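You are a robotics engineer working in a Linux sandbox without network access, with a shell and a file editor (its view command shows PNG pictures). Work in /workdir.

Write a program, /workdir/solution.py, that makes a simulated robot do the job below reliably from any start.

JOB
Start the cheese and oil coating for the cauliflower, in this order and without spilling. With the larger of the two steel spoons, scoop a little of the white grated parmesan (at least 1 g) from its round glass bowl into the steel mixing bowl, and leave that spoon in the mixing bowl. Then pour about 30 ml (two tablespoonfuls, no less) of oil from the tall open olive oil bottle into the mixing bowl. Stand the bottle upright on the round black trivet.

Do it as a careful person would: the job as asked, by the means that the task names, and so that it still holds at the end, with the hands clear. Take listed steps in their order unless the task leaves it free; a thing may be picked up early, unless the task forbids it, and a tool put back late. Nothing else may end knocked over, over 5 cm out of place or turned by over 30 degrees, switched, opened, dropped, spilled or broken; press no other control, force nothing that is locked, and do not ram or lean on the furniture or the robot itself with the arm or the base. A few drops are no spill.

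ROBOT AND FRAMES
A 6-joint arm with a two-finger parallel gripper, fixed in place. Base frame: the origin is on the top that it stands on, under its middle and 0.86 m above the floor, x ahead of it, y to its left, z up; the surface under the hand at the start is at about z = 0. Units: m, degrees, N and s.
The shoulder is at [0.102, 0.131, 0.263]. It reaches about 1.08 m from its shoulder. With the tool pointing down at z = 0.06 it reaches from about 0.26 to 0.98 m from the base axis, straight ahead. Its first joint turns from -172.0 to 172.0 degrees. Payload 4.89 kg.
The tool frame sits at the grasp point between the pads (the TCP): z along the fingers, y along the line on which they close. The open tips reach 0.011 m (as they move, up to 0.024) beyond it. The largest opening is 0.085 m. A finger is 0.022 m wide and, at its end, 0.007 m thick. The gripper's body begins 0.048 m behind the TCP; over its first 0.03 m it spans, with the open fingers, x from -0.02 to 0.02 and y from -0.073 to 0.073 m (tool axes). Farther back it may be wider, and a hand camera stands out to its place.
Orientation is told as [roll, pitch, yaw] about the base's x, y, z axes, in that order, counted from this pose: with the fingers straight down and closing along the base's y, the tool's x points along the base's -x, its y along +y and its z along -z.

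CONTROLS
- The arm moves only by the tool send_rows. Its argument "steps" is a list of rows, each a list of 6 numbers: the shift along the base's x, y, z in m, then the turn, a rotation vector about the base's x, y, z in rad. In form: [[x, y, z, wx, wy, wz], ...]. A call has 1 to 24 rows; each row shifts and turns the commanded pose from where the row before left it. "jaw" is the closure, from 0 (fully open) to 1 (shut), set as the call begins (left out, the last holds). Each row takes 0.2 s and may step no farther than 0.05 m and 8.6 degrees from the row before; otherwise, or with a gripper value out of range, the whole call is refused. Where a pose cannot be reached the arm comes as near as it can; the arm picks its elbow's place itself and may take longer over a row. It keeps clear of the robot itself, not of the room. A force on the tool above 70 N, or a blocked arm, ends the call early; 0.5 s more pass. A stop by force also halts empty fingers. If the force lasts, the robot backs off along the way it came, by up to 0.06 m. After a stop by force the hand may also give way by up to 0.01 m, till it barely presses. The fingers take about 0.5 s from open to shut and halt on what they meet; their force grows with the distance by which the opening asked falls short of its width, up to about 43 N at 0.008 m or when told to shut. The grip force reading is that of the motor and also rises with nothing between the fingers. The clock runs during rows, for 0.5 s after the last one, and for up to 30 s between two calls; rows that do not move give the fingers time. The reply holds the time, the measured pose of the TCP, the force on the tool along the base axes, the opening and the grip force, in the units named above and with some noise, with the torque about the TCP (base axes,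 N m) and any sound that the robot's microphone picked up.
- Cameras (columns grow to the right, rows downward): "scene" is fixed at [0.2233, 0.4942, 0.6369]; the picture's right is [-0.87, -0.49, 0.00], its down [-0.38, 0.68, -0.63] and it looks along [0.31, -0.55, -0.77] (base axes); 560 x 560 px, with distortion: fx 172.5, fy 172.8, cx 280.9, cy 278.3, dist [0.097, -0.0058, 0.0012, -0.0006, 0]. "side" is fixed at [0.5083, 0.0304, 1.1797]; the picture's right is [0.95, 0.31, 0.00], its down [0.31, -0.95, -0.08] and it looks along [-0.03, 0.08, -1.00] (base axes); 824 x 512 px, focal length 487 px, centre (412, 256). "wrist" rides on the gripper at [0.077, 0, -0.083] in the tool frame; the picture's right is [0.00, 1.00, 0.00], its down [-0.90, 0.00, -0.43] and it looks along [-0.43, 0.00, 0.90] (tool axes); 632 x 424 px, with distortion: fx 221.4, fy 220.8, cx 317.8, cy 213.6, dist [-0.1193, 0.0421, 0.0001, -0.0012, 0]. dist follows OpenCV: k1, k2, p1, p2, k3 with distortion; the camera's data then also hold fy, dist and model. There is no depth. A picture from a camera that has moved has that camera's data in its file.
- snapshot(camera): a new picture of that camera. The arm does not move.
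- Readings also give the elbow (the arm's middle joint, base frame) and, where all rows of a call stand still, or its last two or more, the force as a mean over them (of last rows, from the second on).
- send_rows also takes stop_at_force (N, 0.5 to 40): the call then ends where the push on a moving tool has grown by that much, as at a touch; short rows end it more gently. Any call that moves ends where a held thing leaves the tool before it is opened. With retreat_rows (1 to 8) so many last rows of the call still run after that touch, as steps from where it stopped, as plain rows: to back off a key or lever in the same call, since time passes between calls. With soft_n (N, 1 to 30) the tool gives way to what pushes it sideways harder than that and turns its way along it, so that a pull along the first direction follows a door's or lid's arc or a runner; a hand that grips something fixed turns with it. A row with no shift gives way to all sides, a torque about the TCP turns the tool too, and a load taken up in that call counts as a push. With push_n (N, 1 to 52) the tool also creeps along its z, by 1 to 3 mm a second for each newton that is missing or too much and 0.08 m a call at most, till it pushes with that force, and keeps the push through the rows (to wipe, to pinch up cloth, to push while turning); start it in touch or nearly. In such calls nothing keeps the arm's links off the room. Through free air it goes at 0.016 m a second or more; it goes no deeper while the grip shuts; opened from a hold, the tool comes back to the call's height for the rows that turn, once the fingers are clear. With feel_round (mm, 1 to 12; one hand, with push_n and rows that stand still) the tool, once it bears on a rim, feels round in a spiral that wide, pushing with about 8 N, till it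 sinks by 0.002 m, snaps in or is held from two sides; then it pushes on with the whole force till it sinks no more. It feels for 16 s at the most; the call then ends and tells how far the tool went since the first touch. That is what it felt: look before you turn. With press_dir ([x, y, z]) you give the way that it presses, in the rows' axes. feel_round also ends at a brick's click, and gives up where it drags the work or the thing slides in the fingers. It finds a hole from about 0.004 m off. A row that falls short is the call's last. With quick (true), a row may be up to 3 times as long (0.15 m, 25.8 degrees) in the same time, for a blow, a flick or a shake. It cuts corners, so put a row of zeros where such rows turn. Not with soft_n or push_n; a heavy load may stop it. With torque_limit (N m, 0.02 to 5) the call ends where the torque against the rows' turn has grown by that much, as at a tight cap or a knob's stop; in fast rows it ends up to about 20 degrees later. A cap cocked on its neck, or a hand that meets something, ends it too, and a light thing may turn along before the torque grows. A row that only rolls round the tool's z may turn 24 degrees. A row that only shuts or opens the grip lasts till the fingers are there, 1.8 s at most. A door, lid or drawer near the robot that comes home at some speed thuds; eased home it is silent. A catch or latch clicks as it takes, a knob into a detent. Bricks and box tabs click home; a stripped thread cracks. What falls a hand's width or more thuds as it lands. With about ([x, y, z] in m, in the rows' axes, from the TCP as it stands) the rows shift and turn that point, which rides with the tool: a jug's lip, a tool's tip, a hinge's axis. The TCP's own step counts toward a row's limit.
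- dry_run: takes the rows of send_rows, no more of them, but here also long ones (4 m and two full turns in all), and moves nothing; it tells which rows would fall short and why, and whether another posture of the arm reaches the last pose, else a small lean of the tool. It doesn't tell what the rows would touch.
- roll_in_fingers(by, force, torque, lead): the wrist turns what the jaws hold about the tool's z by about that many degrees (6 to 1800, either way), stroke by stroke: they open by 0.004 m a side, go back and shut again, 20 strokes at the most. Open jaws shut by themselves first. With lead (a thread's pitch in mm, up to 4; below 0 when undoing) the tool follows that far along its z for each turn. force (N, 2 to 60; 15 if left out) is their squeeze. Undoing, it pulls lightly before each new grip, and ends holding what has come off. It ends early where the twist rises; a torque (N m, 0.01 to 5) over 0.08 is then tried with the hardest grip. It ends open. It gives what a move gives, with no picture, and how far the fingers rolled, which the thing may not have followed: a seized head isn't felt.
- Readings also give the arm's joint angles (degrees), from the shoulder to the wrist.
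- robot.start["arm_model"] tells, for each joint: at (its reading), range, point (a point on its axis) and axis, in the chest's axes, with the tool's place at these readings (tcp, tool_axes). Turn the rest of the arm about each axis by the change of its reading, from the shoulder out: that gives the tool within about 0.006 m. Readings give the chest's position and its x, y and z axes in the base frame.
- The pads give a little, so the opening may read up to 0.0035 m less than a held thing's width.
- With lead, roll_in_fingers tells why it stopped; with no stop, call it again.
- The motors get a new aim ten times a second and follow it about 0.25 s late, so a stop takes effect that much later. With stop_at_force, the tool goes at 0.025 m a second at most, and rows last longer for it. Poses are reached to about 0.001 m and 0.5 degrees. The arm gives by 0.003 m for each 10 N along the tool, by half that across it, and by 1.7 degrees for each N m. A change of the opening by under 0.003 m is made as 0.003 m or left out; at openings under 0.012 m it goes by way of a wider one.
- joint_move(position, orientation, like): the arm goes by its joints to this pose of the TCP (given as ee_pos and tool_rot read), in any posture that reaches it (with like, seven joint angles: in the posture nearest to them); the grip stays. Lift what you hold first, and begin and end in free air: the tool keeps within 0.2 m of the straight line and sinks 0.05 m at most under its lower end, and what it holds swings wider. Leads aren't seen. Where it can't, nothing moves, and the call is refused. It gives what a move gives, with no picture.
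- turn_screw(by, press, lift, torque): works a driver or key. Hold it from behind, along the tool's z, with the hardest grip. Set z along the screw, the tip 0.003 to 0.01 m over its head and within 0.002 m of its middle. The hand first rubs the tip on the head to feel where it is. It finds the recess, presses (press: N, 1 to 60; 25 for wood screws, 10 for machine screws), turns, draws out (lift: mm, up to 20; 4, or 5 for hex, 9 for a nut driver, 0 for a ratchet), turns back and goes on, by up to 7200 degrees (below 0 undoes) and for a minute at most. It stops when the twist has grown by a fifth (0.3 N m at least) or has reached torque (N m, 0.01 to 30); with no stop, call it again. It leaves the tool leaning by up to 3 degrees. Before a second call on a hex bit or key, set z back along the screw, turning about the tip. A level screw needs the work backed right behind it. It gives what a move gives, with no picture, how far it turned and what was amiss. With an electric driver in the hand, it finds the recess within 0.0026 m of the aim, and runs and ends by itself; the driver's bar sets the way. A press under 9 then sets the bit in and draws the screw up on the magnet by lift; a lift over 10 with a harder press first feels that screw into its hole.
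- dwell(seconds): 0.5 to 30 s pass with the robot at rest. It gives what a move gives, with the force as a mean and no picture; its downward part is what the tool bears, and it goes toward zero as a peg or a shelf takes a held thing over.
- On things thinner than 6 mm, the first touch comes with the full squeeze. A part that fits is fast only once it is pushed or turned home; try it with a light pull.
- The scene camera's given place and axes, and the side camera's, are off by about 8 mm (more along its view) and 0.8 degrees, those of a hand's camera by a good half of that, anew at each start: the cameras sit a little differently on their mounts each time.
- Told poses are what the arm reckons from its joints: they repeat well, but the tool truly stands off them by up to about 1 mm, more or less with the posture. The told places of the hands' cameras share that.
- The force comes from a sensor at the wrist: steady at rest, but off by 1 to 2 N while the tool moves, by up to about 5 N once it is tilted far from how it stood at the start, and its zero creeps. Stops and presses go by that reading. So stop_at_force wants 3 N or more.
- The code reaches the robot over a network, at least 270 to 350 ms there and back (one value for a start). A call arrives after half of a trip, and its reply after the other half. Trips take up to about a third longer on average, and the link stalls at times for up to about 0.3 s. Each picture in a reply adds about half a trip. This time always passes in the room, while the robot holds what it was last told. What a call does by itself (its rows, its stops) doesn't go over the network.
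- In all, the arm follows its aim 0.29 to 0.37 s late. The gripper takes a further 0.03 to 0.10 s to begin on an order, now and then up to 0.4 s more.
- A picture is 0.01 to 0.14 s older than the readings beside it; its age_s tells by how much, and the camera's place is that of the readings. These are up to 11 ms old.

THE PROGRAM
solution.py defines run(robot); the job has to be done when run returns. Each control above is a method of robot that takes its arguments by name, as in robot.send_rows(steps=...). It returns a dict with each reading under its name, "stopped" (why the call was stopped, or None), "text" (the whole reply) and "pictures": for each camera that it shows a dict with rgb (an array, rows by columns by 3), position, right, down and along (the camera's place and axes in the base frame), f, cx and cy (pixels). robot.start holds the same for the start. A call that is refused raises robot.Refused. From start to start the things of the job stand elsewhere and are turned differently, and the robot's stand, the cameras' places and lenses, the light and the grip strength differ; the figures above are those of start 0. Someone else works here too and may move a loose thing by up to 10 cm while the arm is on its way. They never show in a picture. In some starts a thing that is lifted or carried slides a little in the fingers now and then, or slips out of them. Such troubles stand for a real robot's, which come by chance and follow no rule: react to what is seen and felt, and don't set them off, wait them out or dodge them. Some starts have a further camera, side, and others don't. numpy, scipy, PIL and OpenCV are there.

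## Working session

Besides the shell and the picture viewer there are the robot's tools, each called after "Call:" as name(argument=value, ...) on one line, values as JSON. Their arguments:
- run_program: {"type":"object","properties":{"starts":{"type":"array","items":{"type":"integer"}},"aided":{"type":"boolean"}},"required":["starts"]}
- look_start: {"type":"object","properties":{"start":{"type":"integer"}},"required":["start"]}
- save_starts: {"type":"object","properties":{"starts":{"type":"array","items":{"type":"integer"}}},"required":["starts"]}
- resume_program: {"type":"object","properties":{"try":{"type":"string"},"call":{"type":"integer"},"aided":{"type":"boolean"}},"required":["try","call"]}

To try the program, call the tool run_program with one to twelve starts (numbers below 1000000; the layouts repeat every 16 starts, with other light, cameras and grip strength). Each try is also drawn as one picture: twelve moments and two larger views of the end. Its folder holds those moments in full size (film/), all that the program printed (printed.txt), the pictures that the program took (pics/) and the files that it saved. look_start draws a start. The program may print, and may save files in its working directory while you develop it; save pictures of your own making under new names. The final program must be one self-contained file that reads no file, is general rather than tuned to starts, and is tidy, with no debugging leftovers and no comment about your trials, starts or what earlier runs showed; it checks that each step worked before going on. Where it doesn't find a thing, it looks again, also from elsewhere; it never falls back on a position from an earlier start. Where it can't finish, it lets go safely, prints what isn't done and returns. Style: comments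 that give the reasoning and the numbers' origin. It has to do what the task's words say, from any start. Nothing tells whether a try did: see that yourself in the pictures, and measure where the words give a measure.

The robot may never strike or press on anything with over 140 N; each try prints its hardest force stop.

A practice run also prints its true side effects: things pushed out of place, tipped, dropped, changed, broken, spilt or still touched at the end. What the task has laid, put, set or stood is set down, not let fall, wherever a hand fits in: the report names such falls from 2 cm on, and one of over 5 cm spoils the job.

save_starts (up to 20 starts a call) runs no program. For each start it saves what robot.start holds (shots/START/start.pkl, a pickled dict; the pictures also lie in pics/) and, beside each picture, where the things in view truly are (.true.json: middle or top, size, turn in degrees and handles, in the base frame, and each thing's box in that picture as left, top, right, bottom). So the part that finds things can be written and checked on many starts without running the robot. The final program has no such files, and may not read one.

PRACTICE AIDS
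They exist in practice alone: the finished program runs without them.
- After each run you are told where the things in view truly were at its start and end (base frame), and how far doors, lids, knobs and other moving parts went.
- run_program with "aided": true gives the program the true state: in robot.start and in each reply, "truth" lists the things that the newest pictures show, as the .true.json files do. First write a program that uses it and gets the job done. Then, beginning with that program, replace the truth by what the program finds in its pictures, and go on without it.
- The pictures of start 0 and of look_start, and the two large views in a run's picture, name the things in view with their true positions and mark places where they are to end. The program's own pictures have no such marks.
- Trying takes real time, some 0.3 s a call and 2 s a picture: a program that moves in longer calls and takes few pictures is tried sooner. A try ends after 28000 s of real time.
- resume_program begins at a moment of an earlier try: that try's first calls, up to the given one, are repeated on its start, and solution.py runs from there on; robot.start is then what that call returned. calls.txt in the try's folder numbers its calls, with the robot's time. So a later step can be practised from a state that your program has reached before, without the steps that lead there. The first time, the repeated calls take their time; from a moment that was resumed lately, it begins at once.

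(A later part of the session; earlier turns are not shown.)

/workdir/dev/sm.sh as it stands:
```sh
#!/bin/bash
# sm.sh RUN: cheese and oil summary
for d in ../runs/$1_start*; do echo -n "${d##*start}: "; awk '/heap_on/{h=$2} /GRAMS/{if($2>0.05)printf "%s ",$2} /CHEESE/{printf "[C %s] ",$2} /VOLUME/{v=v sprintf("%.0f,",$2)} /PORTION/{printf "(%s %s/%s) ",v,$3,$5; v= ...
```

```bash
cd /workdir/dev; ./sm.sh 027; for s in 337 339 346; do echo == $s; grep -n -B14 -A8 "PRINT" ../runs/027_start$s/log.txt | cut -c1-190 | grep -v "snap \[" ; done
```

```text
336: 0.32 0.96 1.01 0.90 [C 0.90] 0.68 0.85 0.67 [C 1.57] (367,366,366,367,367,368,346,347,349, 19.7/20.0) (335,337,337, 10.9/13.0) (330,333,334, 3.0/4.8) (327,329,329, 5.7/4.0) => 39.4
337: ! 2.13 2.08 1.88 [C 1.88] (444,445,442,432,434,431, 11.4/20.0) (417,418,416, 15.2/19.2) (409,411,407, 8.3/7.8) => 34.9
338: 3.04 2.69 3.70 [C 2.69] (383,386,380,384,384,387,371,366,370, 16.5/20.0) (355,354,339,338,341,339, 30.1/15.4) ! => 46.6
339: ! 1.70 2.00 1.87 [C 1.70] (422,422,421,422,422,417,402,402,396, 19.7/20.0) (389,390,393,389,390,385, 12.2/13.0) (387,387,382, 3.3/4.0) => 35.1
340: ! 0.46 3.02 4.80 3.50 [C 3.02] (353,354,351,353,353,350,331,330,329, 21.9/20.0) (320,319,316, 12.3/11.3) => 34.2
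341: 1.64 2.13 1.76 [C 1.64] (442,441,440,427,426,426, 14.8/20.0) (410,410,409, 16.6/16.6) (407,407,406, 2.9/4.2) => 34.3
342: 1.72 1.87 1.80 [C 1.72] ! (349,350,353,353,355,357,334,335,338, 18.8/20.0) (320,323,325, 13.5/13.7) (317,317,322, 3.8/4.0) => 36.1
343: 1.62 2.07 1.78 [C 1.62] (426,428,428,429,429,426,414,414,412, 15.0/20.0) (398,398,395, 15.8/16.5) (394,394,392, 4.0/4.7) => 34.7
344: 2.62 2.69 2.77 [C 2.62] (319,315,314,317,319,318,296,298,298, 21.4/20.0) (284,284,285, 11.8/11.7) (280,282,282, 3.8/4.0) => 37.0
345: 2.99 3.13 3.32 [C 2.99] (423,423,422,423,426,424,408,411,407, 15.3/20.0) (392,395,392, 16.1/16.3) (388,391,388, 3.4/4.2) => 34.7
346: ! 1.94 1.74 1.63 [C 1.63] (431,432,429,430,428,432,415,414,417, 14.5/20.0) (402,401,405, 12.6/16.9) (395,393,397, 7.6/7.4) => 34.7
347: 2.64 4.66 2.70 [C 2.64] (427,426,428,426,426,428,410,411,405, 15.4/20.0) (405,397,398,397,398,391,390,389,383, 21.4/16.2) => 36.8
== 337
25-    lying_spoons 0.91 [ 0.377 -0.484  0.   ] err=[1 0 0] yaw -55/-54.0 pitch,roll 0,0/0 cpu 1.6
26-    lying_spoons 0.43 [ 0.361 -0.459  0.   ] err=[-15  25   0] yaw -53/-54.0 pitch,roll 0,0/0 cpu 1.6
27-#27 travel send_14 t=52.4 real=122 p=[0.4863, -0.4439, 0.1783] q=[-57, 31, 0, 86, 104, 94, 73] F=[-0.3, 0.7, -0.1] gap=0.0236  
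28-#28 travel send_14 t=56.1 real=127 p=[0.4616, -0.4128, 0.1395] q=[-57, 29, 0, 96, 112, 94, 163] F=[-1.0, -0.5, 0.6] gap=0.0236  
30-#31 travel send_8 t=59.8 real=135 p=[0.2528, -0.5076, 0.0999] q=[-86, 23, 0, 126, 163, 83, 154] F=[-0.8, 0.8, 0.0] gap=0.0236  
32-    spoon_in_space 0.27 [ 0.374 -0.485  0.   ] err=[-2 -1  0] yaw -54/-54.0 pitch,roll 0,0/0 cpu 1.8
33-    choose (0, 0) room 0.221
34-#35 travel send_5 t=64.6 real=146 p=[0.3663, -0.4734, 0.1138] q=[-71, 24, 0, 115, 143, 88, 163] F=[-0.2, 0.6, 0.0] gap=0.0236  
36-    fit_spoon 0.46 [ 0.374 -0.483  0.   ] err=[-2  1  0] yaw -54/-54.0 pitch,roll 0,0/0 cpu 0.1
37-#37 grasp_spoon send_20 t=70.1 real=158 p=[0.3658, -0.4728, 0.0258] q=[-71, 35, 0, 116, 156, 88, 163] F=[-0.2, 0.0, -0.1] gap=0.0236  
38-#38 grip send_2 t=71.7 real=163 p=[0.3658, -0.4728, 0.0258] q=[-71, 35, 0, 116, 156, 88, 163] F=[0.07, -0.1, 0.05] gap=0.0  
39:PRINT Trying again: the fingers shut to 0 mm, which is not the spoon
40-#39 still_holds send_5 t=73.6 real=168 p=[0.3658, -0.4728, 0.0258] q=[-71, 35, 0, 116, 156, 88, 163] F=[0.12, -0.07, 0.04] gap=0.0  
41-#40 grip send_2 t=75.2 real=172 p=[0.3658, -0.4728, 0.0258] q=[-71, 35, 0, 116, 156, 88, 163] F=[0.1, -0.1, 0.05] gap=0.0239  
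42-#41 add_cheese send_11 t=78.3 real=181 p=[0.3656, -0.4721, 0.1598] q=[-71, 19, 0, 113, 137, 88, 163] F=[-0.7, 0.4, 0.1] gap=0.0239  
43-#43 travel send_5 t=80.8 real=187 p=[0.3336, -0.4507, 0.2195] q=[-77, 7, 0, 123, 141, 80, 142] F=[0.3, 0.4, -0.4] gap=0.0239  
45-    lying_spoons 0.84 [ 0.458 -0.533  0.   ] err=[-3 -1  0] yaw -52/-51.0 pitch,roll 0,0/17 cpu 1.5
46-    lying_spoons 0.32 [ 0.477 -0.549  0.   ] err=[ 16 -17   0] yaw -46/-51.0 pitch,roll 0,0/17 cpu 1.5
47-#46 travel send_7 t=85.7 real=204 p=[0.5222, -0.4255, 0.1398] q=[-51, 35, 0, 87, 110, 97, 148] F=[-1.1, -0.3, -0.2] gap=0.0239  
== 339
34-#34 travel send_6 t=61.9 real=145 p=[0.93, -0.1789, 0.1773] q=[-20, 65, 0, 27, 92, 90, 39] F=[-0.2, 0.6, 0.7] gap=0.024  
36-    spoon_in_space 0.08 [ 0.867 -0.173  0.   ] err=[ -41 -106    0] yaw 83/-124.0 pitch,roll 0,0/0 cpu 1.7
37-#37 travel send_16 t=68.9 real=161 p=[0.9741, -0.0485, 0.1167] q=[-11, 76, 0, 13, 90, 89, -51] F=[0.2, 0.2, 0.3] gap=0.024  
39-#40 travel send_6 t=72.1 real=169 p=[0.8483, 0.0339, 0.1162] q=[-7, 50, 0, 66, 116, 89, -47] F=[-0.1, 0.4, 0.2] gap=0.024  
41-    spoon_in_space 0.35 [ 0.906 -0.065  0.   ] err=[-2  2  0] yaw -124/-124.0 pitch,roll 0,0/0 cpu 1.7
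42-    choose (0, 0) room 0.062
43-#44 travel send_5 t=77.1 real=181 p=[0.9141, -0.0542, 0.1141] q=[-11, 62, 0, 43, 103, 93, -67] F=[0.0, 0.6, -0.2] gap=0.024  
45-    fit_spoon 0.39 [ 0.906 -0.066  0.   ] err=[-2  1  0] yaw -124/-124.0 pitch,roll 0,0/0 cpu 0.1
46-#46 grasp_spoon send_20 t=82.6 real=195 p=[0.9139, -0.0539, 0.026] q=[-11, 67, 0, 45, 111, 93, -67] F=[-0.3, 0.3, 0.5] gap=0.024  
47-#47 grip send_2 t=84.2 real=199 p=[0.9139, -0.054, 0.0262] q=[-11, 67, 0, 45, 111, 93, -67] F=[-0.05, 0.25, 0.37] gap=0.0  
48:PRINT Trying again: the fingers shut to 0 mm, which is not the spoon
49-#48 still_holds send_5 t=86.1 real=205 p=[0.9139, -0.0539, 0.0262] q=[-11, 67, 0, 45, 111, 93, -67] F=[-0.02, 0.24, 0.4] gap=0.0  
50-#49 grip send_2 t=87.6 real=209 p=[0.9139, -0.0539, 0.0261] q=[-11, 67, 0, 45, 111, 93, -67] F=[0.0, 0.26, 0.39] gap=0.024  
51-#50 add_cheese send_11 t=90.8 real=217 p=[0.9142, -0.0543, 0.1605] q=[-11, 59, 0, 40, 99, 93, -67] F=[0.3, 0.3, 0.2] gap=0.024  
52-#52 travel send_6 t=93.4 real=226 p=[0.9155, -0.0127, 0.2204] q=[-5, 59, 0, 33, 91, 105, -85] F=[0.1, 0.7, -0.4] gap=0.024  
54-    lying_spoons 0.70 [ 0.818 -0.017  0.   ] err=[-2 -2  0] yaw -97/-98.0 pitch,roll 0,0/14 cpu 1.4
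55-    lying_spoons 0.51 [0.967 0.181 0.   ] err=[147 196   0] yaw 84/-98.0 pitch,roll 0,0/14 cpu 1.4
56-#55 travel send_9 t=98.7 real=245 p=[0.8903, -0.0079, 0.1402] q=[-13, 60, 0, 41, 91, 78, -134] F=[0.4, 0.1, 0.3] gap=0.024  
== 346
25-    lying_spoons 0.75 [ 0.452 -0.519  0.   ] err=[1 1 0] yaw 19/20.0 pitch,roll 0,0/0 cpu 1.6
26-    lying_spoons 0.58 [ 0.528 -0.551  0.   ] err=[ 77 -31   0] yaw 102/20.0 pitch,roll 0,0/0 cpu 1.6
27-#27 travel send_9 t=50.1 real=125 p=[0.4006, -0.4063, 0.1398] q=[-57, 21, 0, 116, 139, 105, 82] F=[0.0, 0.5, 0.0] gap=0.0239  
29-#30 travel send_9 t=53.9 real=132 p=[0.5098, -0.6661, 0.0994] q=[-69, 54, 0, 60, 109, 76, 69] F=[-0.1, 0.5, 1.1] gap=0.0239  
31-    spoon_in_space 0.31 [ 0.452 -0.521  0.   ] err=[ 1 -1  0] yaw 20/20.0 pitch,roll 0,0/0 cpu 1.8
32-    choose (0, 0) room 0.154
33-#34 travel send_6 t=59.1 real=144 p=[0.4394, -0.5258, 0.1139] q=[-67, 34, 0, 97, 131, 86, 92] F=[-0.2, -0.3, 0.3] gap=0.0239  
35-    fit_spoon 0.43 [ 0.452 -0.52   0.   ] err=[1 0 0] yaw 19/20.0 pitch,roll 0,0/0 cpu 0.1
36-#36 grasp_spoon send_20 t=64.6 real=157 p=[0.4392, -0.5245, 0.0253] q=[-67, 42, 0, 99, 142, 86, 93] F=[0.0, 0.2, 0.7] gap=0.0239  
37-#37 grip send_2 t=66.2 real=162 p=[0.4392, -0.5245, 0.0253] q=[-67, 42, 0, 99, 142, 86, 93] F=[0.17, 0.13, 1.12] gap=0.0  
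38:PRINT Trying again: the fingers shut to 0 mm, which is not the spoon
39-#38 still_holds send_5 t=68.1 real=168 p=[0.4392, -0.5245, 0.0254] q=[-67, 42, 0, 99, 142, 86, 93] F=[0.26, 0.13, 1.14] gap=0.0  
40-#39 grip send_2 t=69.6 real=172 p=[0.4392, -0.5245, 0.0253] q=[-67, 42, 0, 99, 142, 86, 93] F=[0.35, 0.21, 1.04] gap=0.0239  
41-#40 add_cheese send_11 t=72.8 real=180 p=[0.4392, -0.5245, 0.1601] q=[-67, 29, 0, 96, 126, 86, 93] F=[-0.1, 0.3, -0.4] gap=0.0239  
42-#42 travel send_5 t=75.2 real=187 p=[0.4031, -0.5397, 0.2795] q=[-75, 20, 0, 90, 110, 75, 84] F=[-0.2, -0.3, 0.4] gap=0.0239  
44-    lying_spoons 0.78 [ 0.427 -0.465  0.   ] err=[2 0 0] yaw 38/38.0 pitch,roll 0,0/17 cpu 1.4
45-    lying_spoons 0.57 [ 0.618 -0.7    0.   ] err=[ 193 -235    0] yaw 129/38.0 pitch,roll 0,0/17 cpu 1.4
46-#45 travel send_8 t=80.3 real=204 p=[0.315, -0.4363, 0.1161] q=[-75, 19, 0, 121, 141, 90, 45] F=[-0.1, 0.1, 0.1] gap=0.0239  
```

```bash
cd /workdir/dev; echo == 338; grep -n -B42 -A22 "PRINT" ../runs/027_start338/log.txt | cut -c1-170 | grep -v "snap \[" | grep -v oil_surf | cut -d: -f2- | sed 's/^[0-9]*-//; s/real=[0-9]* //; s/q=\[[^]]*\] //'
```

```text
== 338
    PORTION measured 16.5 expected 20.0 poured 16.5 clinging 54.1
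    fit_rim 0.66 [ 0.455 -0.368  0.   ] err=[-2  4  0] yaw 0/106.0 pitch,roll 0,0/0 cpu 0.0
#129 pour_portion send_19 t=233.8 p=[0.5855, -0.2885, 0.1759] F=[-1.2, 0.3, -8.7] gap=0.0612  
#130 pour_portion send_15 t=237.7 p=[0.5857, -0.2888, 0.1757] F=[-1.22, 0.61, -8.6] gap=0.0612  
#131 read send_3 t=239.2 p=[0.5886, -0.2905, 0.1722] F=[-1.4, 0.5, -7.8] gap=0.0612  
    track_bottle 0.95 [ 0.704 -0.222  0.134] err=[ 1  1 -2] yaw -59/121.0 pitch,roll 0,75/74 cpu 0.7
    VOLUME 354.8 tilt 74.62 grip [ -0.9   1.1 139.1]
#133 read send_3 t=242.1 p=[0.5895, -0.2903, 0.1691] F=[-1.6, 1.0, -8.1] gap=0.0612  
    track_bottle 0.92 [ 0.705 -0.222  0.134] err=[ 1  2 -1] yaw -59/121.0 pitch,roll 0,75/75 cpu 0.8
    VOLUME 354.3 tilt 75.42 grip [ -0.7   0.2 138.9]
#135 read send_3 t=245.0 p=[0.5895, -0.2895, 0.1672] F=[-1.6, 0.6, -8.9] gap=0.0612  
    track_bottle 0.63 [ 0.708 -0.222  0.136] err=[4 0 0] yaw -59/121.0 pitch,roll 0,77/76 cpu 0.8
    VOLUME 339.2 tilt 76.74 grip [ -2.8  -0.5 140.2]
#137 read send_4 t=248.0 p=[0.5884, -0.2908, 0.1718] F=[-1.3, 0.7, -8.8] gap=0.0612  
    track_bottle 0.60 [ 0.706 -0.223  0.136] err=[3 1 0] yaw -59/121.0 pitch,roll 0,75/75 cpu 0.7
    VOLUME 337.9 tilt 74.72 grip [ -2.7  -1.1 140.3]
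#139 read send_3 t=250.9 p=[0.5895, -0.2897, 0.1693] F=[-1.6, -0.3, -8.5] gap=0.0612  
    track_bottle 0.58 [ 0.706 -0.22   0.135] err=[2 1 0] yaw -59/121.0 pitch,roll 0,76/75 cpu 0.7
    VOLUME 341.1 tilt 75.51 grip [ -1.4  -0.8 139.9]
#141 read send_3 t=253.7 p=[0.5895, -0.2897, 0.1669] F=[-1.1, 0.5, -7.7] gap=0.0612  
    track_bottle 0.64 [ 0.708 -0.222  0.135] err=[ 3  0 -1] yaw -59/121.0 pitch,roll 0,77/76 cpu 0.8
    VOLUME 338.9 tilt 76.62 grip [ -2.8  -0.8 140.5]
    PORTION measured 30.1 expected 15.4 poured 46.6 clinging 37.0
#143 pour send_18 t=259.8 p=[0.4543, -0.366, 0.2748] F=[-1.3, 0.1, -8.1] gap=0.0612  
    choose -30.901444925279343 room 0.077
#146 travel send_12 t=264.0 p=[0.5511, -0.1315, 0.2487] F=[-0.6, 1.1, -8.3] gap=0.0612  
    find trivet 0.59 [ 0.775 -0.43   0.   ] err=[-4 -1  0] yaw 0/46.0 pitch,roll 0,0/0 cpu 0.0
    held_bottle 0.45 [ 0.552 -0.132  0.091] err=[ 2  0 -1] yaw -1/179.0 pitch,roll 1,0/1 cpu 1.0
PRINT Trying again: the bottle has slid in the fingers
#149 still_holds send_5 t=268.1 p=[0.5511, -0.1315, 0.2489] F=[-0.49, 1.08, -8.16] gap=0.0612  
    held_bottle 0.45 [ 0.552 -0.132  0.091] err=[ 2  0 -1] yaw -1/179.0 pitch,roll 1,0/1 cpu 1.0
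#151 put_back send_3 t=271.2 p=[0.5511, -0.1315, 0.2489] F=[-0.49, 1.11, -8.14] gap=0.0612  
#153 travel send_23 t=277.2 p=[0.7804, -0.6846, 0.2363] F=[-2.1, 0.1, -8.2] gap=0.0612  
#154 set_down send_21 t=282.3 p=[0.7813, -0.685, 0.1935] F=[-1.7, -0.1, -7.8] gap=0.0612  
 the force on the
#156 grip send_2 t=288.3 p=[0.7809, -0.6848, 0.162] F=[-1.78, 0.05, -1.75] gap=0.0851  
#157 back_off send_10 t=291.2 p=[0.7377, -0.6129, 0.1924] F=[-2.0, 0.2, -0.9] gap=0.0851  
#160 travel send_11 t=295.2 p=[0.5103, -0.6232, 0.3795] F=[-0.2, 0.2, -2.2] gap=0.0851  
#164 travel send_13 t=300.8 p=[0.755, -0.4579, 0.3262] F=[-1.9, 0.0, 0.0] gap=0.0851  
#168 travel send_8 t=304.6 p=[0.6117, -0.5288, 0.3255] F=[-0.1, -0.1, -1.3] gap=0.0851  
    find_bottle 0.96 [ 0.781 -0.687  0.   ] err=[ 1 -1  0] yaw 32/121.0 pitch,roll 0,0/0 cpu 3.4
    choose (270, 0, 0, 10) room 0.040
#172 travel send_6 t=311.6 p=[0.703, -0.5618, 0.2304] F=[-1.9, 0.0, -1.1] gap=0.0851  
    fit_bottle 0.65 [ 0.779 -0.684  0.   ] err=[-1  2  0] yaw 31/121.0 pitch,roll 0,0/0 cpu 0.1
#175 travel send_5 t=315.4 p=[0.7357, -0.6133, 0.1512] F=[-1.9, -0.3, -1.0] gap=0.0851  
```

```bash
cd /workdir/dev; echo == 340; grep -B16 -A30 "PRINT" ../runs/027_start340/log.txt | cut -c1-190 | grep -v "snap \[" | sed 's/real=[0-9]* //; s/q=\[[^]]*\] //'; echo == 342; grep -B14 -A20 "PRINT" ../runs/027_start342/log.txt | cut -c1-190 | grep -v "snap \[" | sed 's/real=[0-9]* //'
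```

```text
== 340
#30 travel send_9 t=57.3 p=[0.714, 0.0103, 0.1165] F=[0.3, -0.1, 0.3] gap=0.024  
    spoon_in_space 0.27 [ 0.584 -0.061 -0.001] err=[-5  5 -2] yaw 130/131.0 pitch,roll 2,-28/0 cpu 1.6
    choose (0, 0) room 0.161
#34 travel send_6 t=62.8 p=[0.5829, -0.0771, 0.1194] F=[-1.0, -0.5, 2.4] gap=0.024  
    fit_spoon 0.28 [ 0.583 -0.062 -0.002] err=[-5  4 -3] yaw 130/131.0 pitch,roll 2,-28/0 cpu 0.1
#36 grasp_spoon send_20 t=68.5 p=[0.5826, -0.0791, 0.0318] F=[-1.3, -1.4, 2.1] gap=0.024  
#37 grip send_2 t=70.1 p=[0.5826, -0.0791, 0.0322] F=[-0.92, -1.07, 3.53] gap=0.0072  
#38 pick_spoon send_8 t=72.8 p=[0.5832, -0.0785, 0.1202] F=[-1.2, -1.1, 1.6] gap=0.0072  
    held_spoon 0.32 [ 0.589 -0.064  0.086] err=[ 1  3 -2] yaw 130/138.0 pitch,roll 3,-24/2 cpu 0.4
    heap_on 0.0
    GRAMS 0.00 off 10.7 mm 1.1 deg
    choose (120, 0, 90) room 0.024
#42 travel send_18 t=78.0 p=[0.4362, 0.1501, 0.1498] F=[-0.7, -0.8, 0.4] gap=0.0 stopped in row 11: the held thing left the tool; the commanded pose i
PRINT Trying again: the held thing has slipped
#43 still_holds send_5 t=80.0 p=[0.436, 0.15, 0.1498] F=[-0.8, -0.15, 0.42] gap=0.0  
#44 grip send_2 t=81.6 p=[0.436, 0.15, 0.1498] F=[-0.81, -0.15, 0.43] gap=0.024  
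#45 add_cheese send_4 t=83.3 p=[0.4362, 0.1501, 0.1703] F=[-1.2, 0.1, -0.2] gap=0.024  
#47 travel send_5 t=86.0 p=[0.429, 0.1692, 0.297] F=[0.2, 0.0, -0.3] gap=0.024  
    lying_spoons 0.53 [0.471 0.193 0.   ] err=[-3  4  0] yaw -167/-165.0 pitch,roll 0,0/4 cpu 1.5
    lying_spoons 0.49 [0.577 0.255 0.   ] err=[103  66   0] yaw 85/-165.0 pitch,roll 0,0/4 cpu 1.5
#50 travel send_13 t=92.4 p=[0.5108, 0.0777, 0.1397] F=[-0.5, -0.4, 1.7] gap=0.024  
#53 travel send_11 t=96.9 p=[0.4736, 0.3372, 0.1402] F=[1.6, -0.6, 1.0] gap=0.024  
    spoon_in_space 0.36 [0.474 0.191 0.   ] err=[0 2 0] yaw -165/-165.0 pitch,roll 0,0/4 cpu 1.8
    choose (0, 0) room 0.196
#57 travel send_8 t=103.0 p=[0.4869, 0.1947, 0.1144] F=[0.2, 0.9, -0.2] gap=0.024  
    fit_spoon 0.42 [0.472 0.192 0.   ] err=[-2  3  0] yaw -164/-165.0 pitch,roll 0,0/4 cpu 0.1
#59 grasp_spoon send_20 t=108.6 p=[0.4856, 0.1962, 0.0266] F=[-0.1, 0.4, 0.1] gap=0.024  
#60 grip send_2 t=110.3 p=[0.4856, 0.1962, 0.0266] F=[-0.07, 0.5, 0.29] gap=0.0088  
#61 pick_spoon send_8 t=112.8 p=[0.4853, 0.1958, 0.1145] F=[-0.2, 0.3, -1.2] gap=0.0088  
    held_spoon 0.41 [0.472 0.193 0.088] err=[-2  2  0] yaw -163/-163.0 pitch,roll 1,0/4 cpu 0.4
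    heap_on 0.0003
    GRAMS 0.46 off 1.7 mm 1.7 deg
    choose (120, 0, 90) room 0.022
#65 travel send_17 t=119.4 p=[0.3131, 0.3303, 0.1547] F=[0.3, 0.0, -0.5] gap=0.0088  
    find parmesan 0.34 [0.197 0.341 0.   ] err=[4 1 0] yaw 0/0.0 pitch,roll 0,0/0 cpu 0.1
    held_spoon 0.44 [0.314 0.346 0.127] err=[0 2 0] yaw 90/90.0 pitch,roll 4,0/4 cpu 0.4
    heap_on 0.0
    GRAMS 0.00 off 3.9 mm 5.6 deg
== 342
    held_bottle 0.43 [0.795 0.039 0.109] err=[-2 -5 -2] yaw -15/-105.0 pitch,roll 9,0/0 cpu 0.9
#101 DRY ['reaches', '<genexpr>'] would fall short: row 23 (row 23: the arm would meet the robot's body; short by 0.005 m and 2.0 degrees; no clear posture reaches the last pose from here; i
#102 DRY ['reaches', '<genexpr>'] would fall short: row 24 (row 24: the arm would meet the robot's body; short by 0.005 m and 2.0 degrees; no clear posture reaches the last pose from here; i
#103 DRY ['reaches', '<genexpr>'] would fall short: row 24 (row 24: the arm would meet the robot's body; short by 0.005 m and 2.0 degrees; no clear posture reaches the last pose from here; i
#104 DRY ['reaches', '<genexpr>'] would fall short: row 14, 15 (row 14: the arm would meet the robot's body; short by 0.015 m and 1.0 degrees; another posture of the arm reaches the last pos
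#105 DRY ['reaches', '<genexpr>'] would fall short: row 13, 14, 15 (row 13: the arm would meet the robot's body; short by 0.011 m and 1.0 degrees; another posture of the arm reaches the last
#106 DRY ['reaches', '<genexpr>'] would fall short: row 14, 15, 16 (row 14: the arm would meet the robot's body; short by 0.05 m and 0.0 degrees; another posture of the arm reaches the last 
#107 DRY ['reaches', '<genexpr>'] would fall short: row 14, 15 (row 14: the arm would meet the robot's body; short by 0.005 m and 0.0 degrees; another posture of the arm reaches the last pos
#108 DRY ['reaches', '<genexpr>'] would fall short: row 14, 15 (row 14: the arm would meet the robot's body; short by 0.005 m and 0.0 degrees; another posture of the arm reaches the last pos
#109 DRY ['reaches', '<genexpr>'] would fall short: row 14, 15 (row 14: the arm would meet the robot's body; short by 0.011 m and 0.0 degrees; another posture of the arm reaches the last pos
#110 DRY ['reaches', '<genexpr>'] would fall short: row 23 (row 23: the arm would meet the robot's body; short by 0.007 m and 3.0 degrees; no clear posture reaches the last pose from here; i
#111 DRY ['reaches', '<genexpr>'] would fall short: row 23 (row 23: the arm would meet the robot's body; short by 0.007 m and 3.0 degrees; no clear posture reaches the last pose from here; i
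#112 DRY ['reaches', '<genexpr>'] would fall short: row 24 (row 24: the arm would meet the robot's body; short by 0.007 m and 3.0 degrees; no clear posture reaches the last pose from here; i
PRINT Trying again: no pose of the arm has room for the next move
#113 still_holds send_5 t=186.1 p=[0.8131, 0.0391, 0.2292] q=[-3, 32, 0, 96, 29, -100, 2] F=[-1.55, 0.17, -5.86] gap=0.0612  
    held_bottle 0.47 [0.795 0.039 0.109] err=[-2 -5 -2] yaw -15/-105.0 pitch,roll 9,0/0 cpu 1.0
#115 put_back send_3 t=189.3 p=[0.8131, 0.039, 0.2292] q=[-3, 32, 0, 96, 29, -100, 2] F=[-1.55, 0.17, -5.82] gap=0.0612  
#117 travel send_4 t=191.3 p=[0.8428, 0.0356, 0.2011] q=[-3, 39, 0, 96, 44, -100, 0] F=[-1.7, 0.3, -5.8] gap=0.0612  
#118 set_down send_21 t=196.5 p=[0.8428, 0.0352, 0.1578] q=[-3, 44, 0, 96, 49, -100, 0] F=[-1.3, 0.4, -5.5] gap=0.0612  
#119 set_down send_21 t=201.3 p=[0.8429, 0.0354, 0.1214] q=[-3, 48, 0, 96, 52, -100, 0] F=[-0.8, 0.6, -3.5] gap=0.0612 stopped in row 20: the force on the tool changed by as much as
#120 grip send_2 t=202.8 p=[0.8429, 0.0354, 0.1213] q=[-3, 48, 0, 96, 52, -100, 0] F=[-1.06, 0.25, 0.36] gap=0.0853  
#121 back_off send_10 t=205.7 p=[0.7604, 0.057, 0.1517] q=[-1, 38, 0, 110, 57, -102, 0] F=[-1.0, -0.2, 0.5] gap=0.0853  
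#124 travel send_21 t=211.7 p=[0.6445, -0.0928, 0.3255] q=[-45, 24, 0, 93, -36, -27, -62] F=[-0.3, 0.6, 0.7] gap=0.0853  
#128 travel send_15 t=216.8 p=[0.6572, 0.1748, 0.3254] q=[21, 28, 0, 81, -20, -141, 34] F=[-0.7, -0.4, 0.3] gap=0.0853  
#132 travel send_8 t=220.5 p=[0.6086, 0.0227, 0.3256] q=[-21, -1, 0, 117, 0, -68, -10] F=[-0.1, 0.4, 0.4] gap=0.0853  
    find_bottle 0.89 [0.863 0.03  0.   ] err=[-1 -2  0] yaw -14/-105.0 pitch,roll 0,0/0 cpu 3.5
    choose (0, 0, 0, 10) room 0.040
#136 travel send_6 t=227.5 p=[0.7193, 0.0667, 0.2304] q=[-1, 23, 0, 112, 35, -102, 2] F=[-1.2, 0.4, 1.4] gap=0.0853  
    fit_bottle 0.64 [0.864 0.03  0.   ] err=[ 0 -2  0] yaw -14/-105.0 pitch,roll 0,0/0 cpu 0.1
```

```bash
cd /workdir/dev; sed -n 360,680p p2_vis.py
```

```text
def band(inner, outer):
    points = level_grid(np.zeros(3), outer, 0.001).reshape(-1, 3)
    radii = np.linalg.norm(points, axis=1)
    return points[(radii >= inner) & (radii <= outer)]


def outline_map(edges, outline, step):
    """How well the edge directions fit the outline with its origin at each cell."""
    along = outline[:, 1] - outline[:, 0]
    expected = -np.exp(2j * np.arctan2(along[:, 1], along[:, 0]))
    return sum(gather(part(edges), outline.mean(1), step, part(expected)) for part in (np.real, np.imag))


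def peaks(grid, scores, count=1, spacing=0.0):
    """Row and column of the highest cells that lie that far apart, but none on the robot's own foot."""
    scores = np.where(np.hypot(grid[..., 0], grid[..., 1]) > 0.2, scores, -np.inf)
    for _ in range(count):
        cell = np.unravel_index(np.argmax(scores), scores.shape)
        yield cell
        scores[np.linalg.norm(grid - grid[cell], axis=2) <= spacing] = -np.inf


def search_grid(centre, half, height, margin):
    step = float(np.clip(half / 100, 0.0015, 0.0025))     # about a pixel, in close and in far views
    return level_grid(flat(centre) + height * UP, half + margin, step), step


def standing(point, azimuth=0.0):
    return pose(flat(point), turn(UP, azimuth))


# ---------------------------------------------------------------- finding the things
# Each finder searches a square round a centre and returns the thing's pose and a score.

def fit_rim(views, name, near, enough=0.6):
    return fit(lambda poses: outline_score(views, placed(poses, RIMS[name]), enough), standing(near),
               [0.002, 0.002, 0, 0, 0, 0], rounds=6)


def find_bowl(views, centre, half):
    grid, step = search_grid(centre, half, BOWL_HEIGHT, BOWL_RADIUS)
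    scores = outline_map(from_above(views, grid, edge_direction), RIMS['mixing bowl'], step)
    return best_of(fit_rim(views, 'mixing bowl', grid[cell]) for cell in peaks(grid, scores, 3, 0.03))


def find_trivet(views, centre, half):
    """A ring whose inside is filled with parallel ribs."""
    grid, step = search_grid(centre, half, TRIVET_HEIGHT - 0.002, TRIVET_RADIUS)
    edges = from_above(views, grid, edge_direction)
    ribs = np.hypot(*(gather(part(edges), band(0, 0.07), step) for part in (np.real, np.imag)))
    cell = next(peaks(grid, outline_map(edges, RIMS['trivet'], step) + np.minimum(ribs, 0.4)))
    T, score = fit_rim(views, 'trivet', grid[cell])
    return T, score * min(1, ribs[cell] / 0.2)


def find_parmesan(views, centre, half):
    """A round white heap inside a glass rim. Salt, butter and timer are smaller or lack the rim."""
    grid, step = search_grid(centre, half, HEAP_HEIGHT, GLASS_RADIUS)
    white = from_above(views, grid, whiteness)
    heap = gather(white, band(0.6 * HEAP_RADIUS, 0.9 * HEAP_RADIUS), step) - gather(white, band(0.044, 0.055), step)
    fits = [(fit_rim(views, 'parmesan', grid[cell]), heap[cell]) for cell in peaks(grid, heap, 4, 0.04)]
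    return best_of((T, score * share) for (T, score), share in fits)


def find_cauliflower(views, centre, half):
    grid, step = search_grid(centre, half, 0.6 * CAULIFLOWER_HEIGHT, CAULIFLOWER_RADIUS)
    white = from_above(views, grid, whiteness)
    scores = gather(white, band(0, 0.065), step) - gather(white, band(0.085, 0.11), step)
    cell = next(peaks(grid, scores))
    return standing(grid[cell]), scores[cell]


def spoon_score(views, poses):
    """The worse of handle and bowl counts most, for many things have a long edge or a round one."""
    handle, bowl, around = (outline_score(views, placed(poses, part)) for part in (SPOON_HANDLE, SPOON_BOWL, ROUND_SPOON))
    return (handle + bowl + np.minimum(handle, bowl)) / 3 - np.maximum(around, 0)


def lying_spoons(views, centre, half):
    """Where the large spoon may lie flat: poses and scores, best first."""
    grid, step = search_grid(centre, half, 0.009, SPOON_TIP[0])
    marks = from_above(views, grid, lambda view, pixels: stands_out(view, pixels, step))
    points = band(0, 0.12)
    outside = np.hypot(np.maximum(np.abs(points[:, 1]) - np.interp(points[:, 0], *SPOON_EDGE.T[:2]), 0),
                       np.maximum(np.abs(points[:, 0]) - SPOON_TIP[0], 0))
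    parts = [points[(outside == 0) & part] for part in (points[:, 0] < 0.03, points[:, 1] > 0.008, points[:, 1] < -0.008)]
    parts.append(points[(outside > 0.007) & (outside < 0.02)])
    best, azimuths = np.full(marks.shape, -1.0), np.zeros(marks.shape)
    for azimuth in range(0, 360, 4):
        handle, left, right, around = (gather(marks, part @ turn(UP, azimuth).T, step) for part in parts)
        scores = np.sqrt(np.abs(handle * np.minimum(left, right))) - 1.5 * around
        azimuths[scores > best] = azimuth
        best = np.maximum(best, scores)
    best[np.linalg.norm(grid, axis=2) > 1.05] = -1        # fingers that point down reach no farther
    hits = []
    for cell in peaks(grid, best, 5, 0.03):
        T, score = fit_spoon(views, standing(grid[cell], azimuths[cell]), [0.003, 0.003, 0, 2, 0, 0], rounds=7)
        hits.append((T, score + best[cell]))
    return ranked(hits)


def fit_spoon(views, start, slack, pivot=(0, 0, 0), rounds=9):
    return fit(lambda poses: spoon_score(views, poses), start, slack, pivot, rounds)


def leaning_spoon(views, name, bowl):
    """The spoon as it leans in a bowl, mainly by its handle: cheese and reflections may hide the rest."""
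    def score(poses):
        handle, rest, around = (outline_score(views, placed(poses, part))
                                for part in (SPOON_HANDLE, SPOON_BOWL, ROUND_SPOON[ROUND_SPOON[:, 0, 0] < -0.02]))
        return handle + 0.4 * rest - np.maximum(around, 0)

    poses = all_moves(*bowl[:2], azimuth=np.arange(0, 360, 1.5))[:, None] @ all_moves(y=np.arange(-0.024, 0.025, 0.002))
    return fit_best(score, poses.reshape(-1, 4, 4) @ spoon_at(np.zeros(3), 0, *LEANING[name]),
                    [0.006, 0.001, 0.002, 1, 3, 0], on_spoon(-0.02), rounds=7)


def spoon_in_space(views, guess, first_view, handled):
    """The spoon's whole pose from two views, for one that has fallen may lie tilted on other things.

    The view that gave the guess left the height open, so poses along its line of sight are tried.
    A spoon that was laid out lies flat as a rule, so unless it has been handled, a roll must show plainly.
    """
    ray = first_view.camera[:3, 3] - guess[:3, 3]
    tilts = all_moves(pitch=np.arange(-24, 25, 4))
    poses = np.concatenate([shifted(guess, rise * ray / ray[2]) @ tilts for rise in np.arange(-0.012, 0.05, 0.002)])
    free, score = fit_best(lambda poses: spoon_score(views, poses), poses, [0.003, 0.002, 0.002, 1.5, 2, 8])
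    level, *rolled = [fit_spoon(views, standing(guess[:3, 3], azimuth_of(guess[:3, 0])) @ roll, [0.003, 0.003, 0, 2, 0, 0])
                      for roll in all_moves(roll=(0, -ROCKED, ROCKED), pivot=0.009 * UP)]
    other, score = best_of([*rolled, (free, 0.85 * score)])       # three more freedoms always fit a little better
    return (other, score) if score > (1.0 if handled else 1.13) * level[1] else level


def strayed(poses, last, pads):
    """How far the point between the pads has slid along the thing's x axis since the last pose (m)."""
    return np.abs(np.einsum('ni,ni->n', poses[:, :3, 0], apply(last, pads) - poses[:, :3, 3]) - pads[0])


def swung(poses, last, axis):
    """By how many degrees that axis of the thing has turned since the last pose."""
    return np.degrees(np.arccos(np.clip(poses[:, :3, axis] @ last[:3, axis], -1, 1)))


def held_spoon(view, taken, last, pads):
    """The spoon's pose in the pads, which let it slide and pitch from how it was taken.

    Its mirror images and the rims under it offer false edges, so a pose near the last one is preferred.
    """
    def score(poses):
        return outline_score([view], placed(poses, SPOON_FRONT)) - 5 * strayed(poses, last, pads) - 0.002 * swung(poses, last, 0)

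    pitches = all_moves(y=np.arange(-0.002, 0.0021, 0.001), pitch=np.arange(-10, 60, 1.5), pivot=pads)
    poses = taken @ pitches[:, None] @ all_moves(x=np.arange(-0.014, 0.015, 0.002))
    return fit_best(score, poses.reshape(-1, 4, 4), [0.001, 0.0005, 0, 0.3, 0.8, 0], pads, rounds=6)


def heap_on(view, spoon):
    """The area (m²) that cheese covers in the spoon, where it gathers from the tip backward.

    Highlights are as bright, but along its midline the bare steel mirrors the dark hand.
    So only bright runs count that reach 4 mm to both sides of the midline.
    """
    along, across = np.meshgrid(np.arange(0.094, 0.042, -0.001), np.arange(-20, 21) / 1000, indexing='ij')
    points = np.stack([along, across, np.full(along.shape, 0.017)], -1)
    bright = read(blur(view.rgb.min(2), 2.2), view.pixels(apply(spoon, points)))
    least = max(0.55 * np.median(bright[6:22, 14:27]), 0.42 * view.white)
    cheese = (bright > least) & (np.abs(across) < np.interp(along, *SPOON_EDGE.T[:2]) - 0.001)
    runs = np.array([np.cumprod(half, 1).sum(1) for half in (cheese[:, 20::-1], cheese[:, 21:])])
    heaped = runs.min(0) >= 4
    heaped[8:] &= np.cumsum(~heaped[8:]) <= 8     # the heap has ended after 8 mm of gaps
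    return 1e-6 * runs.sum(0) @ heaped


def dark_column(view, feet):
    """How much darker the picture is along upright lines over these feet than to both sides of them."""
    aside = np.cross(feet - view.camera[:3, 3], UP)
    aside *= 0.055 / (np.linalg.norm(aside, axis=-1, keepdims=True) + 1e-6)
    darkness = cv2.erode(blur(np.log(view.rgb[..., [0, 2]].mean(2) + 10), 1), np.ones((3, 3)))    # wipes out the print
    total = seen = 0
    for height in np.linspace(0.02, 0.12, 6):
        pixels = [view.pixels(feet + height * UP + side * aside) for side in (-1, 0, 1)]
        left, middle, right = (read(darkness, place) for place in pixels)
        free = np.min([read(view.free, place) for place in pixels], 0)
        total, seen = total + free * np.clip(np.minimum(left, right) - middle, -0.2, 0.6), seen + free
    return total / 6, seen / 6


def bottle_score(views, poses):
    return outline_score(views, lambda view: bottle_outline(view, poses))


def fit_bottle(views, start, slack):
    return fit(lambda poses: bottle_score(views, poses), start, slack)


def find_bottle(views, centre, half):
    """The standing bottle: a dark column of oil in all views, and the contours of its glass."""
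    grid = level_grid(flat(centre), half, 0.008)
    dark, seen = np.sum([dark_column(view, grid) for view in views], 0)
    scores = blur(dark / (seen + 0.5), 1)
    fits = [(fit_bottle(views, standing(grid[cell], azimuth), [0.006, 0.006, 0, 10, 0, 0]), scores[cell])
            for cell in peaks(grid, scores, 3, 0.06) for azimuth in (0, 30, 60)]
    rough, score = best_of((T, score + darker) for (T, score), darker in fits)
    # Turned to either side it looks equally wide, so with its place known all turns are tried afresh.
    return best_of(fit_bottle(views, standing(rough[:3, 3], azimuth), [0.002, 0.002, 0, 5, 0, 0])
                   for azimuth in range(0, 90, 15))[0], score


def held_bottle(view, last, pads):
    """The bottle's pose in the pads, between which it can slide down and pitch.

    Coming nearer looks much like pitching, and so do the glass's inner edges: a pose near the last one is preferred.
    The pads keep it square, and its turn about its own axis hardly shows, so that is left as it is.
    """
    def score(poses):
        return bottle_score([view], poses) - 10 * strayed(poses, last, pads) - 0.008 * swung(poses, last, 2)

    slack = [0.001, 0.0015, 0.002, 0, 1, 0]
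    pitches = all_moves(y=(-0.0025, 0, 0.0025), pitch=np.arange(-8, 9), pivot=pads)
    poses = last @ pitches[:, None] @ all_moves(z=np.arange(-0.1, 0.01, 0.001))
    return best_of([fit(score, last, slack, pads), fit_best(score, poses.reshape(-1, 4, 4), slack, pads)])


def contour_prints(view, poses):
    """For each pose, the run of brightness across each stroke of the bottle's contours, at even contrast."""
    ends = view.pixels(bottle_outline(view, poses))
    middle, across = ends.mean(-2, keepdims=True), np.diff(ends, axis=-2)[..., ::-1] * [-1, 1]
    across /= np.linalg.norm(across, axis=-1, keepdims=True) + 1e-6
    runs = read(blur(view.grey, 0.8), np.float32(middle + np.arange(-5, 6)[:, None] * across))
    runs -= runs.mean(-1, keepdims=True)
    return read(view.free, middle) * runs / np.sqrt((runs ** 2).sum(-1, keepdims=True) + 0.02)


def track_bottle(view, last, pads, prints):
    """The held bottle's pose by the prints of an earlier picture, and their likeness (1 at best).

    Glass has several edges side by side, among which a fresh fit wanders by a millimetre, or some ml.
    """
    def score(poses):
        return (contour_prints(view, poses) * prints).sum((1, 2)) / (prints ** 2).sum()

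    slides = all_moves(x=np.arange(-3, 4) / 1000, z=np.arange(-30, 5) / 1000, pitch=(-3, -1.5, 0, 1.5, 3), pivot=pads)
    return fit_best(score, last @ slides, [0.0005, 0.0003, 0.0005, 0, 0.7, 0], pads)


# Each finder with the score that it must reach: about two thirds of what the true thing gets.
FINDERS = {'mixing bowl': (find_bowl, 0.38), 'parmesan': (find_parmesan, 0.2), 'trivet': (find_trivet, 0.3),
           'bottle': (find_bottle, 0.62)}
# Likewise for a spoon that lies, leans or is held, a near bottle, a rim under the hand and the oil's line.
LIES, LEANS, HELD, STANDS, RIM_SHOWS, OIL_SHOWS = 0.22, 0.34, 0.24, 0.27, 0.25, 0.3


# ---------------------------------------------------------------- the oil

def oil_surface(view, bottle, last=None):
    """How high the oil stands over the foot's middle in the tilted bottle, and how clearly that shows.

    At 70 degrees or more it draws a line on the near wall above the labels, dark below and light above.
    Its line on the far wall looks alike, so both must fit. It is sought from 10 mm under to 5 mm over the last.
    """
    up, heights = bottle[2, :3], np.arange(LABEL_TOP + 0.004, 0.2, 0.001)
    step = 0.00002
    surfaces = heights.mean() * up[2] + np.arange(-0.024, 0.012, step)

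    def rise(side, heights, pixel):
        """Nearly 1 where the brightness doubles within a pixel up one wall; pixel is its size there."""
        across = (surfaces[:, None] - up[2] * heights) / up[1]
        deep = side * bottle_hollow(heights, across)
        wall = np.stack(np.broadcast_arrays(deep, across - deep * up[0] / up[1], heights), -1)
        slope = gaussian_filter1d(read(view.grey, view.pixels(apply(bottle, wall))), pixel / step, axis=0, order=1)
        return np.tanh(5 * slope * pixel / step) * (np.abs(deep) > 0.015)

    near = rise(-1, heights, 0.00024).mean(1)
    far = maximum_filter1d(np.abs(rise(1, heights - 0.01, 0.0005)).mean(1), round(0.002 / step))    # refraction shifts it
    likely = True if last is None else np.abs(surfaces - last + 0.0025) < 0.0075
    roughly = surfaces[np.argmax(likely * (near + 0.6 * far))]
    best = np.argmax(near * (np.abs(surfaces - roughly) < 0.001))
    return surfaces[best], near[best]


class Oil:
    """What the bottle holds and how it runs out, reckoned from its inner shape in small cells."""

    # The glass takes more room than its contours tell: a millimetre of the upright level is 2.7 ml, not 3.
    CELL, HOLDS = 0.0005, 0.9
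    # The head is the ml that stand over the level at which the flow begins. Over a round lip the
    # stream grows with its square; RATE (1 / ml s) is the weir formula's for this mouth and surface.
    RATE = 0.0025

    def __init__(self):
        self.heights, self.across = np.meshgrid(np.arange(0.008, BOTTLE_HEIGHT, self.CELL), np.arange(-0.03, 0.03, self.CELL))
        self.cells = 2e6 * self.HOLDS * bottle_hollow(self.heights, self.across) * self.CELL ** 2
        self.poured, self.before = 0.0, None  # ml gauged as gone, and ml in the bottle before a portion yet to be gauged
        self.clinging = 50.0                  # ml that surface tension holds over the lip: a film of 4 mm

    def volume(self, up, surface):
        """The ml under a surface; up is given in the bottle's axes."""
        return np.sum(self.cells * np.clip((surface - self.heights * up[2] - self.across * up[1]) / self.CELL + 0.5, 0, 1))

    def tilt_for(self, volume):
        """The tilt at which that volume reaches up to the lip."""
        tilts = np.arange(70, 100)
        kept = np.array([self.volume((0, -sin(tilt), cos(tilt)), BOTTLE_HEIGHT * cos(tilt) - MOUTH_RADIUS * sin(tilt))
                         for tilt in tilts])
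        return np.interp(-volume, -kept, tilts)

    def head_for(self, portion, seconds):
        """The head of which that portion runs out in that time."""
        return portion / 2 + np.sqrt(portion ** 2 / 4 + portion / (self.RATE * seconds))

    def book(self, volume):
        """Count the last portion by the volume that is left, and return its ml."""
        portion, self.before = (self.before or volume) - volume, None
        self.poured += portion
        return portion

    def mend(self, measured, expected, seconds):
        """Mend most of the error in the head that a portion has shown."""
        lacking = self.head_for(expected, seconds) - self.head_for(max(measured, 0), seconds)
        self.clinging = np.clip(self.clinging + 0.6 * lacking, 0, 120)
```

```bash
cd /workdir/dev; cat lib.py st.py; ls -t t*.py | head -5; cat t86b.py; ls ../runs | sed 's/_start.*//' | sort | uniq -c | tail -12; du -sh ../runs; df -h /workdir | tail -1
```

```text
import pickle,glob,sys,time,warnings,os
warnings.filterwarnings('ignore')
exec(open('/workdir/dev/p1_arm.py').read()+open('/workdir/dev/p2_vis.py').read())
np.set_printoptions(precision=4, suppress=True, linewidth=200)
sys.path.insert(0,'/workdir/dev'); from mos import mosaic
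def tool_of(r): return pose(r['ee_pos'],Rotation.from_euler('xyz', r['tool_rot'], degrees=True).as_matrix() @ TOOL_AT_ZERO)
def load(f,mount,extra=(),soft=.7):
    d=pickle.load(open(f,'rb')); r=d['last']
    v=View(d['pictures']['wrist'],mount,tool_of(r),hand_parts(r['finger_gap'])+list(extra),soft); v.truth={t['name']:t for t in d.get('truth',[])}; v.file=f; v.last=r
    return v
def views(d,tag,mount): return [load(f,mount) for f in sorted(glob.glob(d+'/v*_'+tag+'.pkl'))]
def truth(vs):
    t={}
    for v in vs: t.update(v.truth)
    return t
DIRS=sorted(glob.glob('/workdir/runs/01[23]_start*'))
def mount_of(d):
    f=d+'/mount.npy'
    if not os.path.exists(f):
        m=np.eye(4); calibrate(views(d,'survey',m),m); np.save(f,m)
    return np.load(f)
def bgr(v): return v.rgb[:,:,::-1].astype(np.uint8).copy()
def show(ims,cols,sc=1,names=None): cv2.imwrite('/workdir/pics/m.png',mosaic(ims,cols,sc,names))
def dots(im,px,col=(0,0,255),sc=1):
    for p in px.reshape(-1,2): cv2.circle(im,(int((p[0]+.5)*sc*16-8),int((p[1]+.5)*sc*16-8)),12,col,-1,cv2.LINE_AA,4)
    return im
def loadv(f,at_load=True,mount=None,soft=.7):
    d=pickle.load(open(f,'rb')); st=d.get('state'); r=d['last']
    if st is None: st=dict(mount=np.eye(4),load=None,grip=np.eye(4),places={})
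    extra=[] if at_load or not st['load'] else [apply(np.linalg.inv(st['grip']),p) for p in HIDES[st['load']]]
    v=load(f,st['mount'] if mount is None else mount,extra,soft); v.state=st; v.held=v.tool@np.linalg.inv(st['grip']); return v
def files(pat): return sorted(glob.glob('/workdir/runs/'+pat))
def crop(v,x0,x1,y0,y1,sc,marks=()):
    im=cv2.resize(bgr(v)[y0:y1,x0:x1],None,fx=sc,fy=sc,interpolation=cv2.INTER_CUBIC)
    for px,col in marks: dots(im,px-[x0,y0],col,sc)
    return im
def tag(f): return f.split('/')[-2][-8:]+'/'+f.split('/')[-1][:-4][:22]

def serr(T,v,name='spoon'):
    t=v.truth.get(name)
    if not t: return '-'
    e=Rotation.from_matrix(T[:3,:3]).as_euler('ZYX',degrees=True)
    return 'err%s ypr %.0f,%.0f,%.0f/%s,%s'%(np.round(1e3*(apply(T,np.array([0,0,t['size'][2]/2 if name!='spoon' else .009]))-t['centre'])).astype(int),*e,t.get('yaw'),t.get('tilt'))
from lib import *
exec(open('/workdir/dev/p3_job.py').read())
class Fake:
    def __init__(s,d): s.start=d['last']; s.d=d
    def snapshot(s,**k): return s.d
    def dry_run(s,**k): return {}
def worker_at(f):
    d=pickle.load(open(f,'rb')); st=d['state']; w=Worker(Fake(d))
    w.mount[:]=st['mount']; w.places=dict(st['places']); w.load=st['load']; w.grip=w.first_grip=st['grip']
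    ext=np.array([w.place(n) for n in FINDERS])@FENCE_SIDES.T; w.fence=np.maximum(ext.max(0)+FENCE_MARGIN,FENCE_RADIUS); w.look(); return w
t86b.py
t86.py
t85.py
t84.py
t83.py
import pickle,numpy as np
np.set_printoptions(precision=1,suppress=True,linewidth=200)
R=sorted(pickle.load(open('/tmp/hb0.pkl','rb'))+pickle.load(open('/tmp/hb1.pkl','rb'))); print(len(R))
for name,sel in (('up',lambda r:r[1]<30),('tilted',lambda r:r[1]>30)):
    S=[r for r in R if sel(r)]
    for k in (2,4): a=np.array([r[k+1] for r in S]); print(name,len(S),'score %.2f'%np.mean([r[k] for r in S]),'mean',a.mean(0),'sd',a.std(0))
for r in R:
    if abs(r[3][1])>4 or abs(r[5][1])>4 or r[5][4]>8 or r[4]<.3: print(r[0],'%.2f'%r[2],np.array(r[3]),'%.2f'%r[4],np.array(r[5]))
      1 016
     12 017
     12 018
     12 019
     12 020
     12 021
     12 022
     12 023
     12 024
      8 025
     12 026
     12 027
7.8G	../runs
/dev/vda        252G  9.3G   72G  12% /
```

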